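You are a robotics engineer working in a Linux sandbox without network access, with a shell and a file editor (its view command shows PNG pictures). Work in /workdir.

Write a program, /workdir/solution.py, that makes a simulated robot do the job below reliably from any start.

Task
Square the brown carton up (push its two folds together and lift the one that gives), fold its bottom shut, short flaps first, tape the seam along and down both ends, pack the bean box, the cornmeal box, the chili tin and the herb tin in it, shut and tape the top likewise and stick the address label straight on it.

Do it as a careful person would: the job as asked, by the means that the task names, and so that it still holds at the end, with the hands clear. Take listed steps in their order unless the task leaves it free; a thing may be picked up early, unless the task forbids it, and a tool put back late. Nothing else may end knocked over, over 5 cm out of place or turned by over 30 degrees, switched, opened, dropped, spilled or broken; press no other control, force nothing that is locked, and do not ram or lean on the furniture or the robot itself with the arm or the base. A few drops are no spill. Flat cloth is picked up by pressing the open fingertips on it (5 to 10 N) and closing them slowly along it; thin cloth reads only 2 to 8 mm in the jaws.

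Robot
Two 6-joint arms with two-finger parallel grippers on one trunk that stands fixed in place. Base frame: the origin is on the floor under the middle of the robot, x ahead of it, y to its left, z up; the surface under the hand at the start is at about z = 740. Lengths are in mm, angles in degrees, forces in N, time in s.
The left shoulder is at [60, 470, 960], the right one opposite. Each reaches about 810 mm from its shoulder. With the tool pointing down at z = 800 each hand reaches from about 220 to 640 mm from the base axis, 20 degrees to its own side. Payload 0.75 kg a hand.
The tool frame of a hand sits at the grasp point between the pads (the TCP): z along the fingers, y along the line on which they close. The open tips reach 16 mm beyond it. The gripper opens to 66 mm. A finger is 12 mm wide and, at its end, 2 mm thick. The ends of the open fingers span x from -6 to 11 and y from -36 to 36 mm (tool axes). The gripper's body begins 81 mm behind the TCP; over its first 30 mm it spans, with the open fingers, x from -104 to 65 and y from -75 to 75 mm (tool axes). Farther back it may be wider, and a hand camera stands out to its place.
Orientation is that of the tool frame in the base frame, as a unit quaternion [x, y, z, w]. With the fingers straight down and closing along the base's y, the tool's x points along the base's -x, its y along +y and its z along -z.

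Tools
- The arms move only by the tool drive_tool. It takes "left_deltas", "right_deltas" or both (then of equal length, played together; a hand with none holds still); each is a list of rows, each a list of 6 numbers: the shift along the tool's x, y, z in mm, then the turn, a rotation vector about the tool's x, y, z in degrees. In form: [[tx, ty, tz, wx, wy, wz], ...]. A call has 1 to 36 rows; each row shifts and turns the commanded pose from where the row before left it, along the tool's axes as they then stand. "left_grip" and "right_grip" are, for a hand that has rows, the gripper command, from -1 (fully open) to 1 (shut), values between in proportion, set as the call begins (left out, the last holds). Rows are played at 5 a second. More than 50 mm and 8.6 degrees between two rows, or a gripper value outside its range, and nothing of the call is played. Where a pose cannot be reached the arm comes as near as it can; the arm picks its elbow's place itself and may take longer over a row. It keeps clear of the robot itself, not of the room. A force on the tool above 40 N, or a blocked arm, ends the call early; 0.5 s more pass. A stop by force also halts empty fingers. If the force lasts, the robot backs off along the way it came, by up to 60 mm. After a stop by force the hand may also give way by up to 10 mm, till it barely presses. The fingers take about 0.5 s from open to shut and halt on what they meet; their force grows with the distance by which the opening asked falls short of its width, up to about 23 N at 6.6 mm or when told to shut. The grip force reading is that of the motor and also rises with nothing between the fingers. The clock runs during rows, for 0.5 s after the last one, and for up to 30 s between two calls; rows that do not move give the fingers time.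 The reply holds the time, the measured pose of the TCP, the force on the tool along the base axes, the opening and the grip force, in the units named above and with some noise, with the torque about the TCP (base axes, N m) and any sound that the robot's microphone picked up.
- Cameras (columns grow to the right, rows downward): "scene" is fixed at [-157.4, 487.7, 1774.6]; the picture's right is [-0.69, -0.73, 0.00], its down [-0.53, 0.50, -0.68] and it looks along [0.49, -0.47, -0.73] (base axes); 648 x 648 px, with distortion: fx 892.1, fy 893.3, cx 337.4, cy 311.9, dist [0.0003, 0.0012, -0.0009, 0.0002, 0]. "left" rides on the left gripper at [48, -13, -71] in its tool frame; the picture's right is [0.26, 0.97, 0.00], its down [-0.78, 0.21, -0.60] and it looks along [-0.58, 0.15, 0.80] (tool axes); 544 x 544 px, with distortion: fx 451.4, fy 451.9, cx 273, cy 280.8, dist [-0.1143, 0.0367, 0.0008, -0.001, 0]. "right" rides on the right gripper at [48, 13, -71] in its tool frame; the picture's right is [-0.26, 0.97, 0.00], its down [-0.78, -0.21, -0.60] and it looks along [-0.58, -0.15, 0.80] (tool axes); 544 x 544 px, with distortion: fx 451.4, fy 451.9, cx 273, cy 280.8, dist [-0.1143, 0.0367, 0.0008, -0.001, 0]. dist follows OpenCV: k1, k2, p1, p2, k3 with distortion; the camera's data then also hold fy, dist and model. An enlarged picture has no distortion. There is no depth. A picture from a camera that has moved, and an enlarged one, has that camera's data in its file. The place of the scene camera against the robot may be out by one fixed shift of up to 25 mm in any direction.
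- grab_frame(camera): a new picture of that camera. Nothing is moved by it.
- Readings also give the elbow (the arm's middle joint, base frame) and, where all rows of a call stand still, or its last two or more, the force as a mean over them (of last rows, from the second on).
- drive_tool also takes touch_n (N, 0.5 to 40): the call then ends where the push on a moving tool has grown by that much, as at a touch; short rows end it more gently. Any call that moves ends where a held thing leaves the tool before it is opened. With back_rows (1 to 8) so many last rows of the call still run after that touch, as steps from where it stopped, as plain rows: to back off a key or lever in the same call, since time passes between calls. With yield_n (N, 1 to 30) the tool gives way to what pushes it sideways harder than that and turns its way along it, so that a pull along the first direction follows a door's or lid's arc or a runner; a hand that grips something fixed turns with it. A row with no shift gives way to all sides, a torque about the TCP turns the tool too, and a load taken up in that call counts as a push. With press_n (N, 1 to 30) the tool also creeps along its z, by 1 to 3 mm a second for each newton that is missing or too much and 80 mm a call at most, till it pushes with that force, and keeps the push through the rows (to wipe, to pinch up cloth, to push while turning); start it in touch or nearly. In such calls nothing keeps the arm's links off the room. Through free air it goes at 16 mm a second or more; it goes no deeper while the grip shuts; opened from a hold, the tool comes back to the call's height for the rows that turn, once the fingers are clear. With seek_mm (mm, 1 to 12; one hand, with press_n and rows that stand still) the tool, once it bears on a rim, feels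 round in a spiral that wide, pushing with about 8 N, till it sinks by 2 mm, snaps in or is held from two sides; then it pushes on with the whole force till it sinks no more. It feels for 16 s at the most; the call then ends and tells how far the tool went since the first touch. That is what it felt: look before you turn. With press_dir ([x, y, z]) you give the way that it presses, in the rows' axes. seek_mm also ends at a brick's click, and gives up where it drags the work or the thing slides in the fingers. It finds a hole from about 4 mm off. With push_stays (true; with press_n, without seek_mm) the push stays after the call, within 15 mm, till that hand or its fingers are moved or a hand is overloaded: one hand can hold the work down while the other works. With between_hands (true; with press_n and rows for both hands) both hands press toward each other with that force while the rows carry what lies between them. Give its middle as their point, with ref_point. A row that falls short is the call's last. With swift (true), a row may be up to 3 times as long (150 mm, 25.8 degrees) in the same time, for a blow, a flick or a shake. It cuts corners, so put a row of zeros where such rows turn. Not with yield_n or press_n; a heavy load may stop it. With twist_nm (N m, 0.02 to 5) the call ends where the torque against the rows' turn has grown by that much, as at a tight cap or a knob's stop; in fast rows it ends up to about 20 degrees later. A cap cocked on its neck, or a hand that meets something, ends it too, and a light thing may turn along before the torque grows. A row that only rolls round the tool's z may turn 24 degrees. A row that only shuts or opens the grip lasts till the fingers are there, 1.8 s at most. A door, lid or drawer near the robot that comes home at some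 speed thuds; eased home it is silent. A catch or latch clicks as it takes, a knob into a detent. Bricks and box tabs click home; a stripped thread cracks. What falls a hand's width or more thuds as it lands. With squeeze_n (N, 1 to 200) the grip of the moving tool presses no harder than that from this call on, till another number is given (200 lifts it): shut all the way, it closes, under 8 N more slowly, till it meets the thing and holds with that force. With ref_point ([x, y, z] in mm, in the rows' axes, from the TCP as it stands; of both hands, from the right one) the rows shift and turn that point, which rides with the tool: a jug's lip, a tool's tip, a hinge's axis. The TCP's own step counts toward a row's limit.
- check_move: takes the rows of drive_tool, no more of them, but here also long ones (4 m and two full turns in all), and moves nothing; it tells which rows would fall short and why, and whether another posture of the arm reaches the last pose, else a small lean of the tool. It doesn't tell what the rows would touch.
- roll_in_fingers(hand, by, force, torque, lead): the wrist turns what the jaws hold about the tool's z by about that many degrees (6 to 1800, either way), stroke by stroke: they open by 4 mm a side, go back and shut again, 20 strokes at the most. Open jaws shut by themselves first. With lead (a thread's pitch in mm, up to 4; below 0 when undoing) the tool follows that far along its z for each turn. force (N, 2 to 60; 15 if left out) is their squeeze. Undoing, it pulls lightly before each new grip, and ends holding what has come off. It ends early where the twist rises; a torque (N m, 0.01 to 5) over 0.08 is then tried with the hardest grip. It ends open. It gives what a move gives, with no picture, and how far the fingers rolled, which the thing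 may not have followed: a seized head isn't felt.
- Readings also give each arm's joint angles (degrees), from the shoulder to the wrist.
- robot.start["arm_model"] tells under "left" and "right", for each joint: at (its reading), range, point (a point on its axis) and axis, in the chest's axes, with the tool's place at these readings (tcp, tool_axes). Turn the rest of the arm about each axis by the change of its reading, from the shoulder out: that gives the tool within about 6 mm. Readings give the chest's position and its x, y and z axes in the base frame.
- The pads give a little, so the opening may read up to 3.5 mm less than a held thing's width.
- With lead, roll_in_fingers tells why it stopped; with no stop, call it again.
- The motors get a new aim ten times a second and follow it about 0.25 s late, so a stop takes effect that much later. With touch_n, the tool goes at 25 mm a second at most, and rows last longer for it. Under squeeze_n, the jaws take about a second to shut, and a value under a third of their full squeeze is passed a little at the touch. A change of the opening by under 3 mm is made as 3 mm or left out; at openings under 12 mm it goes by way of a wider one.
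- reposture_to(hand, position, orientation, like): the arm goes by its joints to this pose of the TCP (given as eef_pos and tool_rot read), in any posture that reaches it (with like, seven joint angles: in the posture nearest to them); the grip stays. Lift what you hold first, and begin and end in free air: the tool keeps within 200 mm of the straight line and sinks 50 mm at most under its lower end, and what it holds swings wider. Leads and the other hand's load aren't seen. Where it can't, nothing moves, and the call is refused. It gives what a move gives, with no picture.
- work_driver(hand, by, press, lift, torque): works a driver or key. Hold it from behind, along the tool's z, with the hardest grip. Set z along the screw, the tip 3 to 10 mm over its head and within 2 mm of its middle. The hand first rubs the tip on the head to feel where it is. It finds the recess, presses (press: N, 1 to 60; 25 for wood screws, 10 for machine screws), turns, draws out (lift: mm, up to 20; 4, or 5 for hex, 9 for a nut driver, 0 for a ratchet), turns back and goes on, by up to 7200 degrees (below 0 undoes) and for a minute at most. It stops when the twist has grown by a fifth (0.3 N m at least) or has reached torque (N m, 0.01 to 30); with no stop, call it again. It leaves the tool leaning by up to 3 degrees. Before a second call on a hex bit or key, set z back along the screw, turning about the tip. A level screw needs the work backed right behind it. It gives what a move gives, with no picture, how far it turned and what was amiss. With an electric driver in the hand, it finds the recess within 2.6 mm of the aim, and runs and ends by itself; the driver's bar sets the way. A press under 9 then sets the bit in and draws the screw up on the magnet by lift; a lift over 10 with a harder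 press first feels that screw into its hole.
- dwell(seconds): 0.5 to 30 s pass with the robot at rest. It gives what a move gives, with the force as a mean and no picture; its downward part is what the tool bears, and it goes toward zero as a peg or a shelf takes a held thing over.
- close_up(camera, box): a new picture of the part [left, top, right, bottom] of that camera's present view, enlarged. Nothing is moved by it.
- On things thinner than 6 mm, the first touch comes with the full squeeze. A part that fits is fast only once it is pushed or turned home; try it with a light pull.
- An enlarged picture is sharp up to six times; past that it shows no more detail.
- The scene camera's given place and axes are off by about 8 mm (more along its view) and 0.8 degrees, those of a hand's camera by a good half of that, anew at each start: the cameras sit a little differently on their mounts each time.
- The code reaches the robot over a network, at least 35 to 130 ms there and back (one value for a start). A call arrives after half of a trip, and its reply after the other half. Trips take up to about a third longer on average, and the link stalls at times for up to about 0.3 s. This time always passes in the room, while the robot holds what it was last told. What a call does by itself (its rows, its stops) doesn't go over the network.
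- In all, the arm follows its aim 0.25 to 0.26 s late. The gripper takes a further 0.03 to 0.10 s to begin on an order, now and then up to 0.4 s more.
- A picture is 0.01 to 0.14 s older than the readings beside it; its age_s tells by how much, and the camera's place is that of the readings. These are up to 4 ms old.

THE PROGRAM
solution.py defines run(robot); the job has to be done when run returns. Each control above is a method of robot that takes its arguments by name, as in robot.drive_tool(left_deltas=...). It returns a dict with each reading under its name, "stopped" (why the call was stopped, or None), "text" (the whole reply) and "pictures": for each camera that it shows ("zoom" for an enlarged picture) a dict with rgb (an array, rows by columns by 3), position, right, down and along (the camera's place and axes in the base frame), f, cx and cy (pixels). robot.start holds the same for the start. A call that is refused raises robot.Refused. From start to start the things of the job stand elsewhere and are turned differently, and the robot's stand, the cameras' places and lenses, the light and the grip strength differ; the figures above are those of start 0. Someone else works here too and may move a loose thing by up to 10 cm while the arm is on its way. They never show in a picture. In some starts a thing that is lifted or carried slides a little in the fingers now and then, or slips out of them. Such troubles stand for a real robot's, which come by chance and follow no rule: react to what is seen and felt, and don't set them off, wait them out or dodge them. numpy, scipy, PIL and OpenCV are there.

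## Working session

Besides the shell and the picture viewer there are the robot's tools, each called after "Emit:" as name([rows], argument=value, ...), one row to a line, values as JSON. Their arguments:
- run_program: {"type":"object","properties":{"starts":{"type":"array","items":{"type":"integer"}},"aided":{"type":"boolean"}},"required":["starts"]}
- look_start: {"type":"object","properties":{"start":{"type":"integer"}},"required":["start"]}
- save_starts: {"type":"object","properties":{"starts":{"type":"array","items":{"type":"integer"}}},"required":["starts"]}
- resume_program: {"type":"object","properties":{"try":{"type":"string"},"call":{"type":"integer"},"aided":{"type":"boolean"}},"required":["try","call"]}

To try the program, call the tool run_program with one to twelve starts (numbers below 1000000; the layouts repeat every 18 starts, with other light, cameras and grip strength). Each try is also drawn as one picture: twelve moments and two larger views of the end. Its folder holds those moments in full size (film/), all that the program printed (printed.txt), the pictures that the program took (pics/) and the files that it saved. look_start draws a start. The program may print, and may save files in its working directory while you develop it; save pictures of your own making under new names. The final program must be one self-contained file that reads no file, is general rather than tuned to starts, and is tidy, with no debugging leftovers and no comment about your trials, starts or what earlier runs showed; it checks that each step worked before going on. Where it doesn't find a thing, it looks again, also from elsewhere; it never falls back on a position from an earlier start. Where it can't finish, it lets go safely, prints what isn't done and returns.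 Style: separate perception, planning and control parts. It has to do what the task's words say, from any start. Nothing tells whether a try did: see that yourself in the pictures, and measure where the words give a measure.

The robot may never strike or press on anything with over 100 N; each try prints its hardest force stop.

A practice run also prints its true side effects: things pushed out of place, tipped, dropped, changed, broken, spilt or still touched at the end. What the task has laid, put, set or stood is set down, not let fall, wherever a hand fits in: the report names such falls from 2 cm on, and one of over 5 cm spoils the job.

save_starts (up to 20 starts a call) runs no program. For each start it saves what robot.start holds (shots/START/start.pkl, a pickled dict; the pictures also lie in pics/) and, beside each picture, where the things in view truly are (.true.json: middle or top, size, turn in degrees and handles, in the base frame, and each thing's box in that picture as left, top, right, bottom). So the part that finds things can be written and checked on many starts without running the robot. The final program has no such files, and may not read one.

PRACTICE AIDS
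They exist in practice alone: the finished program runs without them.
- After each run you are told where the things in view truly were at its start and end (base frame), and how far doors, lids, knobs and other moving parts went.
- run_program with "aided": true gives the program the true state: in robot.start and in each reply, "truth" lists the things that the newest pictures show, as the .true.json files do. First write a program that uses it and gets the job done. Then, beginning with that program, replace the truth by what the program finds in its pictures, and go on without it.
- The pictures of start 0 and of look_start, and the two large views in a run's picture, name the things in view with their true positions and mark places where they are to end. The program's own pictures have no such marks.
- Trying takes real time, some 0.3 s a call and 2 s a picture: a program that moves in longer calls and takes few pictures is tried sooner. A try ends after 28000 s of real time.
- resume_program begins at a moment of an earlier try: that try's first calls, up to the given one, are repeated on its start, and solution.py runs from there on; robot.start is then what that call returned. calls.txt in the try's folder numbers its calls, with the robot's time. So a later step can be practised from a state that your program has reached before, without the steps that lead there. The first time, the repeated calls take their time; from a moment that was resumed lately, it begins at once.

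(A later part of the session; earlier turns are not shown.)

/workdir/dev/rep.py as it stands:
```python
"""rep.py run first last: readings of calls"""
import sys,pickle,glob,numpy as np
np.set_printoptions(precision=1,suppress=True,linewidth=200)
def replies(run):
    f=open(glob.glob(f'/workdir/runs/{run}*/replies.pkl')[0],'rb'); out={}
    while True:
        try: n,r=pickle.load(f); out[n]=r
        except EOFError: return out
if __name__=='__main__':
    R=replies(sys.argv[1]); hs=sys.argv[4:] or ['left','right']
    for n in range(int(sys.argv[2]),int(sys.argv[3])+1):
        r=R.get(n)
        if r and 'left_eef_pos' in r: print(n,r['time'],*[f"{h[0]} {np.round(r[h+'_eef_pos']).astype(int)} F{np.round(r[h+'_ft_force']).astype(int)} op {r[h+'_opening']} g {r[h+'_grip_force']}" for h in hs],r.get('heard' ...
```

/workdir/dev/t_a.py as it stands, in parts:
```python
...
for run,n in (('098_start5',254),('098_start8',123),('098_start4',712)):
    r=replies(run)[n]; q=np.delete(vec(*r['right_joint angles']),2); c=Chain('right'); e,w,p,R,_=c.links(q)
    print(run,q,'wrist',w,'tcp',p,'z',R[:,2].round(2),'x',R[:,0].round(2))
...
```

```bash
cd /workdir; grep -E -B3 "roll N" runs/101_start13/log.txt | cut -c1-170 | head -48; for s in 1 3 4 5 7 8 10 11; do echo "-- $s"; grep "roll N" runs/101_start$s/log.txt; done
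```

```text
  at -97 slant 31 rock -3 tcp [-185   31  -10] roller [-104    2   14] tilt -1 yaw -1 e [-1 -2  0] Mz -0.14 F [2 0 9] 21.8 [ 380 -139]
  at -109 slant 30 rock -2 tcp [-185   30  -10] roller [-103    2   14] tilt 0 yaw -1 e [-6  0 -1] Mz 0.11 F [1 0 9] 21.8 [ 361 -138]
  roll T  89R(-1) 89 89 83 77R(2) 71 65 59R 53(2) 47 41R 35 29(3) 23R 17 11 5R(2) -1 -7 -13R -19(1) -25 -31 -37R -43(2) -49 -55R -61 -67(2) -73R -79 -85 -91R(1) -97 -103 
  roll N R -6R(12)
--
   fit [ 2.9 -2.5 -1.5] +- [1.  1.3 1.2] 0.72
  contrasts 18 13 10 11 14 20 30 43 55 64 70 74 67 76 79 80 79 78 75 77 nan nan nan nan 47 45 45 62 -1 0 76 -1 0 | bare {'T': 0, 'F': 0, 'N': 2}
   find red [ 534.9 -465.1  740. ] 16.2 score 1.57
  roll N  -6(17)
--
   fit [ 2.6 -1.9 -1.5] +- [1.  1.4 1.4] 0.73
  contrasts 19 14 10 11 13 18 29 42 54 64 69 74 67 76 81 81 80 77 77 75 nan nan nan nan 46 45 44 65 1 -0 75 0 -1 | bare {'T': 0, 'F': 0, 'N': 2}
   find red [ 535.7 -461.1  740. ] 17.6 score 1.6
  roll N  -6(15)
--
  contrasts 18 15 10 11 14 19 29 43 55 64 68 74 69 77 80 79 79 78 77 78 nan nan nan nan 48 46 46 65 -1 1 78 -0 -1 | bare {'T': 0, 'F': 0, 'N': 2}
   find red [ 538.1 -465.1  740. ] 16.2 score 1.61
  at -8 slant 35 rock 2 tcp [-185   32  -10] roller [-114   19   11] tilt 1 yaw 3 e [10 -1  3] Mz -0.05 F [-2 -2  0] 21.8 snap [ 376 -137]
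  roll N  -6(10) -8 -13
--
   fit [ 1.7 -0.7 -0.5] +- [1.2 1.9 1.8] 0.64
  contrasts 15 11 8 9 11 18 31 45 56 64 68 73 68 77 80 79 79 79 78 76 nan nan nan nan 48 43 43 66 -0 1 77 0 1 | bare {'T': 0, 'F': 0, 'N': 2}
   find red [ 533.3 -462.7  740. ] 16.5 score 1.58
  roll N  -6(12)
--
   fit [ 2.1 -1.1 -0.4] +- [1.1 1.8 1.7] 0.69
  contrasts 15 11 8 9 10 18 29 43 55 64 69 75 68 76 80 79 79 78 78 76 nan nan nan nan 48 46 46 68 1 0 76 -0 1 | bare {'T': 0, 'F': 0, 'N': 2}
   find red [ 534.1 -466.7  740. ] 16.5 score 1.57
  roll N  -6(12)
--
   find red [ 533.3 -466.7  740. ] 16.1 score 1.56
  at -8 slant 30 rock 8 tcp [-189   32  -12] roller [-130   10  -10] tilt -0 yaw -3 e [1 3 1] Mz 0.60 F [-5  1 -3] 22.4 [ 374 -132]
  at -43 slant 29 rock 8 tcp [-189   32  -12] roller [-128    3  -45] tilt -0 yaw -4 e [1 2 0] Mz 0.38 F [-6  0  0] 22.6 [ 374 -131]
  roll N  -6R(1) -8 -13 -18R -23(2) -28 -33 -38R -43(2)
--
  roll T  89R(1) 89 89 83 77(6) 71R 65 59 53R(7) 47 41 35R 29(7) 23 17R 11 5(7) -1R -7 -13 -19R(7) -25 -31 -37R -43(7) -49 -55R -61 -67(7) -73R -79 -85 -91R(6) -97 -103 -
  at -8 slant 30 rock 8 tcp [-187   32  -11] roller [-127    5  -11] tilt -0 yaw -2 e [ 2  2 -3] Mz 0.85 F [-5  4 -7] 22.4 [ 430 -140]
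  at -43 slant 29 rock 8 tcp [-187   32  -11] roller [-127    1  -40] tilt 0 yaw -2 e [ 0  3 -1] Mz 0.40 F [-7  2  0] 22.4 [ 430 -140]
  roll N  -6R(0) -8 -13 -18 -23R(1) -28 -33 -38 -43R(0)
-- 1
  roll N  -6R(-2) -8 -13 -18R -23(-1) -28 -33 -38R -43(-1)
  roll N  -6R(1) -8 -13 -18 -23R(2) -28 -33 -38R -43(1)
-- 3
  roll N R -6(-3) -8 -13R -18 -23(-3) -28 -33R -38 -43(-2)
  roll N  -6R(-2) -8 -13 -18R -23(-2) -28 -33 -38R -43(-4)
-- 4
  roll N  -6R(11)
  roll N  -6(13)
  roll N  -6(6) -8 -13 -18 -23(8) -28 -33
  roll N  -6R(2) -8 -13 -18R -23(3) -28 -33R -38 -43(3)
-- 5
  roll N  -6R(10) -8
  roll N  -6R(1) -8 -13 -18R -23(3) -28 -33 -38R -43(4)
  roll N  -6R(-1) -8 -13R -18 -23(-0) -28 -33R -38 -43(-1)
-- 7
  roll N  -6R(0) -8 -13 -18R -23(1) -28 -33R -38 -43(1)
  roll N  -6(11)
  roll N  -6R(4) -8 -13 -18R -23(6) -28 -33 -38 -43R(4)
-- 8
  roll N  -6R(1) -8 -13 -18 -23R(2) -28 -33 -38 -43R(2)
  roll N  -6(-1) -8 -13 -18 -23(-3) -28 -33 -38 -43(-11)
  roll N  -6R(1) -8 -13 -18R -23(4) -28 -33 -38R -43(3)
-- 10
  roll N R -6(-3) -8 -13 -18R -23(-3) -28 -33R -38 -43(-3)
-- 11
  roll N R -6(-4) -8 -13 -18 -23R(-2) -28 -33 -38R -43(-2)
  roll N  -6R(-3) -8 -13 -18 -23R(-0) -28 -33 -38 -43R(-2)
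```

```bash
cd /workdir; cat > /tmp/a.py <<'E'
from rep import *
for run,n in (('101_start13',433),('101_start4',551),('101_start8',294),('101_start7',720),('101_start8',925)):
    R=replies(run); print(run)
    for k in range(n-3,n+3):
        r=R[k]
        if 'right_eef_pos' in r: print('  ',k,r['time'],np.round(r['right_eef_pos']),np.delete(np.round(r['right_joint angles']),2),[ (a,b) for a,b in r.items() if 'reach' in a])
E
./py /tmp/a.py | cut -c1-250
```

```text
101_start13
   430 822.8 [  67.  -92. 1014.] [115.  -5. 143.  70. -64.  65.] []
   431 825.3 [  62.  -95. 1133.] [117. -20. 130.  87. -61.  33.] []
   432 827.9 [  62.  -95. 1134.] [117. -20. 130.  87. -61.  32.] []
   433 831.1 [ 145. -185. 1191.] [ 74. -52. 143.  50.  -2.  89.] [('right hand out of reach, approached as far as the arm can', "row 13 (row 13: the arm can't take that pose from this posture; short by 6.0 mm and 2.0 degrees)")]
   435 834.2 [ 236. -116. 1249.] [ 54. -24.  98.  27.  47. 129.] []
101_start4
   548 972.9 [  64. -102.  965.] [117.   2. 145.  72. -64.  73.] []
   549 975.7 [  52.  -98. 1118.] [119. -19. 130.  90. -61.  34.] []
   550 978.3 [  52.  -98. 1118.] [119. -19. 130.  90. -61.  34.] []
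   551 981.8 [ 133. -200. 1178.] [ 76. -57. 147.  71.  -1.  72.] [('right hand out of reach, approached as far as the arm can', "row 14 (row 14: the arm can't take that pose from this posture; short by 6.0 mm and 2.0 degrees)")]
   553 985.0 [ 226. -135. 1236.] [ 52. -26. 101.  28.  52. 131.] []
101_start8
   291 507.9 [  85. -116.  964.] [114.  -1. 149.  71. -63.  70.] []
   292 510.7 [  71. -111. 1114.] [116. -23. 134.  90. -58.  30.] []
   293 513.3 [  71. -111. 1115.] [116. -23. 134.  91. -58.  30.] []
   294 516.7 [ 136. -209. 1172.] [ 74. -59. 149.  54.  -2.  85.] [('right hand out of reach, approached as far as the arm can', "row 14 (row 14: the arm can't take that pose from this posture; short by 13.0 mm and 4.0 degrees)")]
   296 519.7 [ 232. -148. 1236.] [ 49. -28. 102.  30.  53. 125.] []
101_start7
   718 1285.8 [ 300. -138. 1065.] [ 38. -14. 124.  65.  40.  78.] []
   719 1286.7 [ 284. -136. 1073.] [ 40. -17. 125.  64.  38.  81.] []
   720 1289.1 [ 222. -131. 1054.] [ 64. -27. 140.  74.   2.  67.] [('right hand out of reach, approached as far as the arm can', "row 8 (row 8: the arm can't take that pose from this posture; short by 8.0 mm and 2.0 degrees)")]
   722 1290.3 [ 222. -131. 1054.] [ 64. -27. 140.  75.   2.  66.] []
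101_start8
   923 1419.7 [ 300. -137. 1068.] [ 38. -15. 124.  67.  39.  77.] []
   924 1420.5 [ 284. -135. 1073.] [ 40. -17. 126.  65.  37.  80.] []
   925 1422.7 [ 224. -128. 1051.] [ 64. -26. 140.  70.   1.  70.] [('right hand out of reach, approached as far as the arm can', "row 7 (row 7: the arm can't take that pose from this posture; short by 7.0 mm and 2.0 degrees)")]
   927 1425.7 [ 277. -141. 1159.] [ 41. -22. 113.  49.  46. 100.] []
```

```bash
cd /workdir; grep -A200 "before 13fold" runs/101_start4/log.txt | cut -c1-175 | grep -v "^  at " | head -50; grep -A100 "before 08" runs/101_start10/log.txt | cut -c1-170 | head -8
```

```text
== CK 761 before 13fold_longs t=1387.2
   fit [ 415.7 -144.9   -4.6   91.6   88.1   87.5   88.3   87. ] +- [ 0.8  0.5  0.4  0.6 12.   2.8 12.   4.5] 0.87
   fit [ 419.4 -147.4   -4.6   90.6   89.6   91.1   88.9   91.5] +- [ 0.5  0.4  0.4  0.6 11.8  3.6 11.6  2.5] 0.89
   carton [423.0, -78.0, 792.0] -6.0 90 in [415.0, -154.0, 748.0] kb=90 kt=90 kw=91 fb=90 ft=90 lb=90 lt=90 lw=89 rb=90 rt=90 rw=89
   est [ 419.4 -147.4  842.8] yaw -4.6 corner 90.6 [89.6 91.1 88.9 91.5]
== CK 786 before 14tape t=1454.6
   find red [ 605.6 -549.6  740. ] 19.9 score 1.46
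  roll F  -44(4) -40 -36 -32 -28(6) -24 -20 -16 -12R(5) -8 -4 0R 4(14) 8 12
  roll T  89(-1) 89 89 83 77(2) 71 65 59 53(4) 47
   find red [ 598.4 -535.2  740. ] 24.0 score 1.58
  STOP 849 stopped in row 6 (right hand): the held thing left the tool; the commanded pose is now the measured one
  RETRY 849 stopped in row 6 (right hand): the held thing left the tool; the commanded pose is now the measured one ['tape:2037', 'take_gun:1916', 'move:1352', 'play:1373']
   carton [423.0, -78.0, 792.0] -6.0 90 in [415.0, -154.0, 748.0] kb=90 kt=89 kw=91 fb=90 ft=89 lb=90 lt=90 lw=89 rb=90 rt=90 rw=89
   est [ 419.4 -147.4  842.8] yaw -4.6 corner 90.6 [89.6 91.1 88.9 91.5]
   find red [ 461.4 -648.6  740. ] -69.8 score 0.97
  RETRY 855 the tape gun is not in the hand ['recover:1665', 'free_hands:1658', 'check_hold:1576']
   carton [423.0, -78.0, 792.0] -6.0 90 in [415.0, -154.0, 748.0] kb=90 kt=53 kw=91 fb=90 ft=53 lb=90 lt=88 lw=89 rb=90 rt=88 rw=89
   est [ 419.4 -147.4  842.8] yaw -4.6 corner 90.6 [89.6 91.1 88.9 91.5]
   fit [ 418.4 -148.5   -4.6   90.2   89.7   55.9   89.    92.8] +- [ 0.6  0.3  0.3  0.6 12.   1.8 11.7 11.5] 0.65
   fit [ 418.4 -148.5   -4.7   90.1   89.8   56.1   89.2   92.6] +- [ 0.5  0.4  0.3  0.6 12.   1.9 11.7  8.5] 0.76
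   fit [ 416.9 -146.7   -4.    90.5   87.9   58.5   88.    86.5] +- [ 1.   0.6  0.5  0.8 11.9  2.6 12.   6.5] 0.67
   fit [ 417.5 -153.8   -7.3   91.7   90.    85.1   89.7   66. ] +- [ 1.   0.4  0.3  0.8 12.   7.6 11.8  0.8] 0.87
  RETRY 882 a long flap did not stay shut ['tape:2030', 'fold_longs:1889']
   carton [426.0, -85.0, 792.0] -8.0 90 in [415.0, -161.0, 748.0] kb=90 kt=67 kw=91 fb=90 ft=70 lb=90 lt=89 lw=89 rb=90 rt=88 rw=89
   est [ 417.5 -153.8  842.8] yaw -7.3 corner 91.7 [90.  85.1 89.7 66. ]
   fit [ 419.4 -153.8   -7.3   90.2   89.4   59.7   89.9   56.2] +- [ 0.7  0.3  0.3  0.6 11.7  2.6 11.9  2.1] 0.81
   fit [ 419.  -153.9   -7.1   89.9   89.5   56.    89.8   55.1] +- [ 0.6  0.3  0.3  0.6 12.   2.1 11.9  1.6] 0.88
   fit [ 416.9 -152.    -8.3   91.3   87.8   57.9   88.    87.1] +- [ 0.9  0.7  0.5  0.8 11.9  2.7 12.   5.2] 0.85
   fit [ 416.5 -162.   -10.8   91.5   90.    86.3   89.7   65. ] +- [ 1.   0.4  0.4  0.9 12.   8.4 11.9  0.8] 0.76
  RETRY 910 a long flap did not stay shut ['tape:2030', 'fold_longs:1889']
   carton [430.0, -93.0, 792.0] -12.0 90 in [414.0, -168.0, 748.0] kb=90 kt=70 kw=91 fb=90 ft=69 lb=90 lt=89 lw=89 rb=90 rt=89 rw=89
   est [ 416.5 -162.   842.8] yaw -10.8 corner 91.5 [90.  86.3 89.7 65. ]
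   fit [ 418.6 -161.6  -10.9   90.6   89.6   58.7   89.9   56.1] +- [ 0.7  0.3  0.3  0.6 11.9  2.2 11.9  1.5] 0.74
   fit [ 418.6 -161.   -10.7   90.5   89.    57.4   90.2   54.7] +- [ 0.6  0.3  0.3  0.6 11.7  2.  11.8  1.5] 0.86
   fit [ 416.2 -159.1  -12.3   91.8   88.    56.9   88.    89.5] +- [ 1.   0.6  0.5  0.8 11.9  3.1 12.   4.7] 0.84
   fit [ 417.7 -167.9  -13.1   91.3   90.    84.9   89.9   66.6] +- [ 1.   0.4  0.4  0.8 12.   8.  11.9  0.7] 0.83
  RETRY 938 a long flap did not stay shut ['tape:2030', 'fold_longs:1889']
   carton [433.0, -99.0, 792.0] -14.0 90 in [414.0, -174.0, 748.0] kb=90 kt=71 kw=91 fb=90 ft=70 lb=90 lt=89 lw=89 rb=90 rt=89 rw=89
   est [ 417.7 -167.9  842.8] yaw -13.1 corner 91.3 [90.  84.9 89.9 66.6]
   fit [ 418.8 -166.9  -13.    90.1   90.1   59.7   89.9   55.4] +- [ 0.7  0.3  0.3  0.6 12.   2.7 11.8  1.7] 0.64
   fit [ 417.8 -166.8  -12.8   90.2   90.1   56.3   90.1   54.4] +- [ 0.6  0.3  0.3  0.6 12.   1.8 11.8  1.3] 0.84
   fit [ 416.5 -163.6  -14.6   91.5   87.7   58.2   88.    89. ] +- [ 1.   0.7  0.6  0.9 11.9  3.1 12.   5.6] 0.76
   fit [ 417.4 -172.1  -15.    91.1   90.    86.7   90.3   65.2] +- [ 0.9  0.4  0.4  0.8 12.   9.6 11.9  0.8] 0.83
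  RETRY 966 a long flap did not stay shut ['tape:2030', 'fold_longs:1889']
   carton [435.0, -105.0, 792.0] -16.0 90 in [414.0, -179.0, 748.0] kb=90 kt=72 kw=91 fb=90 ft=69 lb=90 lt=88 lw=89 rb=90 rt=89 rw=89
   est [ 417.4 -172.1  842.8] yaw -15.0 corner 91.1 [90.  86.7 90.3 65.2]
TROUBLE tape a long flap did not stay shut ['attempt:54', 'tape:2030', 'fold_longs:1889']
   carton [435.0, -105.0, 792.0] -16.0 90 in [414.0, -179.0, 748.0] kb=90 kt=72 kw=91 fb=90 ft=69 lb=90 lt=88 lw=89 rb=90 rt=89 rw=89
   est [ 417.4 -172.1  842.8] yaw -15.0 corner 91.1 [90.  86.7 90.3 65.2]
real time 1977 cpu 82
== CK 309 before 08flip t=555.1
   fit [ 405.4 -157.4   -2.    94.8    5.7  -12.4   -4.5  -15.2] +- [3.3 1.1 0.4 2.4 1.4 1.  2.5 1.2] 0.38
   fit [ 419.  -155.6   -2.   100.1   14.7  -11.1  -10.4  -18. ] +- [1.3 0.9 0.4 0.8 4.7 0.9 1.7 1. ] 0.32
   fit [ 429.4 -157.4   -2.9   93.7    4.5  -12.1   -0.3  -15.8] +- [0.6 0.7 0.4 0.6 1.6 0.7 0.9 0.7] 0.37
   fit [ 435.8 -157.2   -3.    89.2    5.2  -11.5   -5.   -16.1] +- [0.5 0.6 0.4 0.5 1.7 0.7 0.7 0.7] 0.4
   fit [ 436.3 -157.4   -2.8   89.     5.7  -11.6   -5.4  -15.9] +- [0.4 0.5 0.4 0.5 1.6 0.6 0.7 0.6] 0.41
  RETRY 336 the carton is not to be made out ['flip:2074', 'sight_carton:1830']
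   carton [455.0, -85.0, 854.0] -93.0 93 in [495.0, -164.0, 850.0] kb=90 kt=-1 kw=92 fb=90 ft=1 lb=90 lt=0 lw=88 rb=90 rt=0 rw=88
```

```bash
cd /workdir && ls && ls dev parts && wc -l parts/*.py && cat solution.py && cat dev/exp.py && cat build sum last py
```

```text
build
dev
last
parts
pics
py
runs
shots
solution.py
start0
sum
dev:
__pycache__
cal0.py
cal1.py
cal2.py
cal3.py
ck.py
data.py
design.py
dry.py
dv.py
ed.py
exp.py
fitk.py
geo.py
h.py
kin.py
lay.py
mont.py
ov.py
plot.py
rep.py
sag.py
sag2.py
sfm.py
sol.py
stage.py
steps.py
t_a.py
t_cal.py
t_dbg.py
t_find.py
t_grasp.py
t_gunreach.py
t_look.py
t_map.py
t_pack.py
t_plan.py
t_reach.py
t_relay.py
t_route.py
t_route2.py
t_route3.py
t_sites.py
tp.py
x0.py

parts:
00_head.py
10_geometry.py
20_arm.py
30_things.py
40_views.py
45_finding.py
50_routes.py
55_moves.py
57_choices.py
60_control.py
65_skills.py
70_job.py
80_run.py
    19 parts/00_head.py
   135 parts/10_geometry.py
   111 parts/20_arm.py
   156 parts/30_things.py
   183 parts/40_views.py
   183 parts/45_finding.py
    80 parts/50_routes.py
   180 parts/55_moves.py
   132 parts/57_choices.py
   203 parts/60_control.py
   208 parts/65_skills.py
   592 parts/70_job.py
    20 parts/80_run.py
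  2202 total
import sys, shutil, traceback
sys.path.insert(0,'/workdir/dev')
def run(robot):
    shutil.copy('/workdir/dev/exp.py','exp_used.txt'); shutil.copy('/workdir/dev/sol.py','sol_used.txt')
    import exp
    try: exp.run(robot)
    except Exception: exp.log(traceback.format_exc()[-900:])
from tp import *
def run(robot):
    whole(robot,tape=True)
#!/bin/bash
cd /workdir; first=1; for f in parts/*.py; do [ $first = 1 ] || printf '\n\n'; first=0; cat $f; done > dev/sol.py
#!/bin/bash
# sum RUN [pattern]: short summary of each start of a run
for d in /workdir/runs/$1_start*; do echo "--- ${d##*_start}: $(grep '^== CK' $d/log.txt | tail -1)"; grep -E "TROUBLE|RETRY|STOP|OOR|ALL DONE|Error|real time${2:+|$2}" $d/log.txt | cut -c1-${W:-200} | tail -${N:-12}; done
#!/bin/bash
# last [cols size [files]]: print log of newest run and montage
d=$(ls -dt /workdir/runs/* | head -1); [ -n "$R" ] && d=/workdir/runs/$R; echo $d; cd $d; cut -c1-${W:-200} log.txt | tail -${N:-60}; tail -5 printed.txt | cut -c1-300
if [ -n "$1" ]; then c=$1; s=$2; shift; shift; /workdir/py -c "import cv2,numpy;cv2.imwrite('/workdir/pics/a.jpg',numpy.zeros((8,8),numpy.uint8))"; /workdir/py /workdir/dev/mont.py $c $s ${@:-v*.jpg} 2>/dev/null; fi
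#!/bin/bash
PYTHONPATH=$PYTHONPATH:/workdir/dev exec python3 "$@"
```

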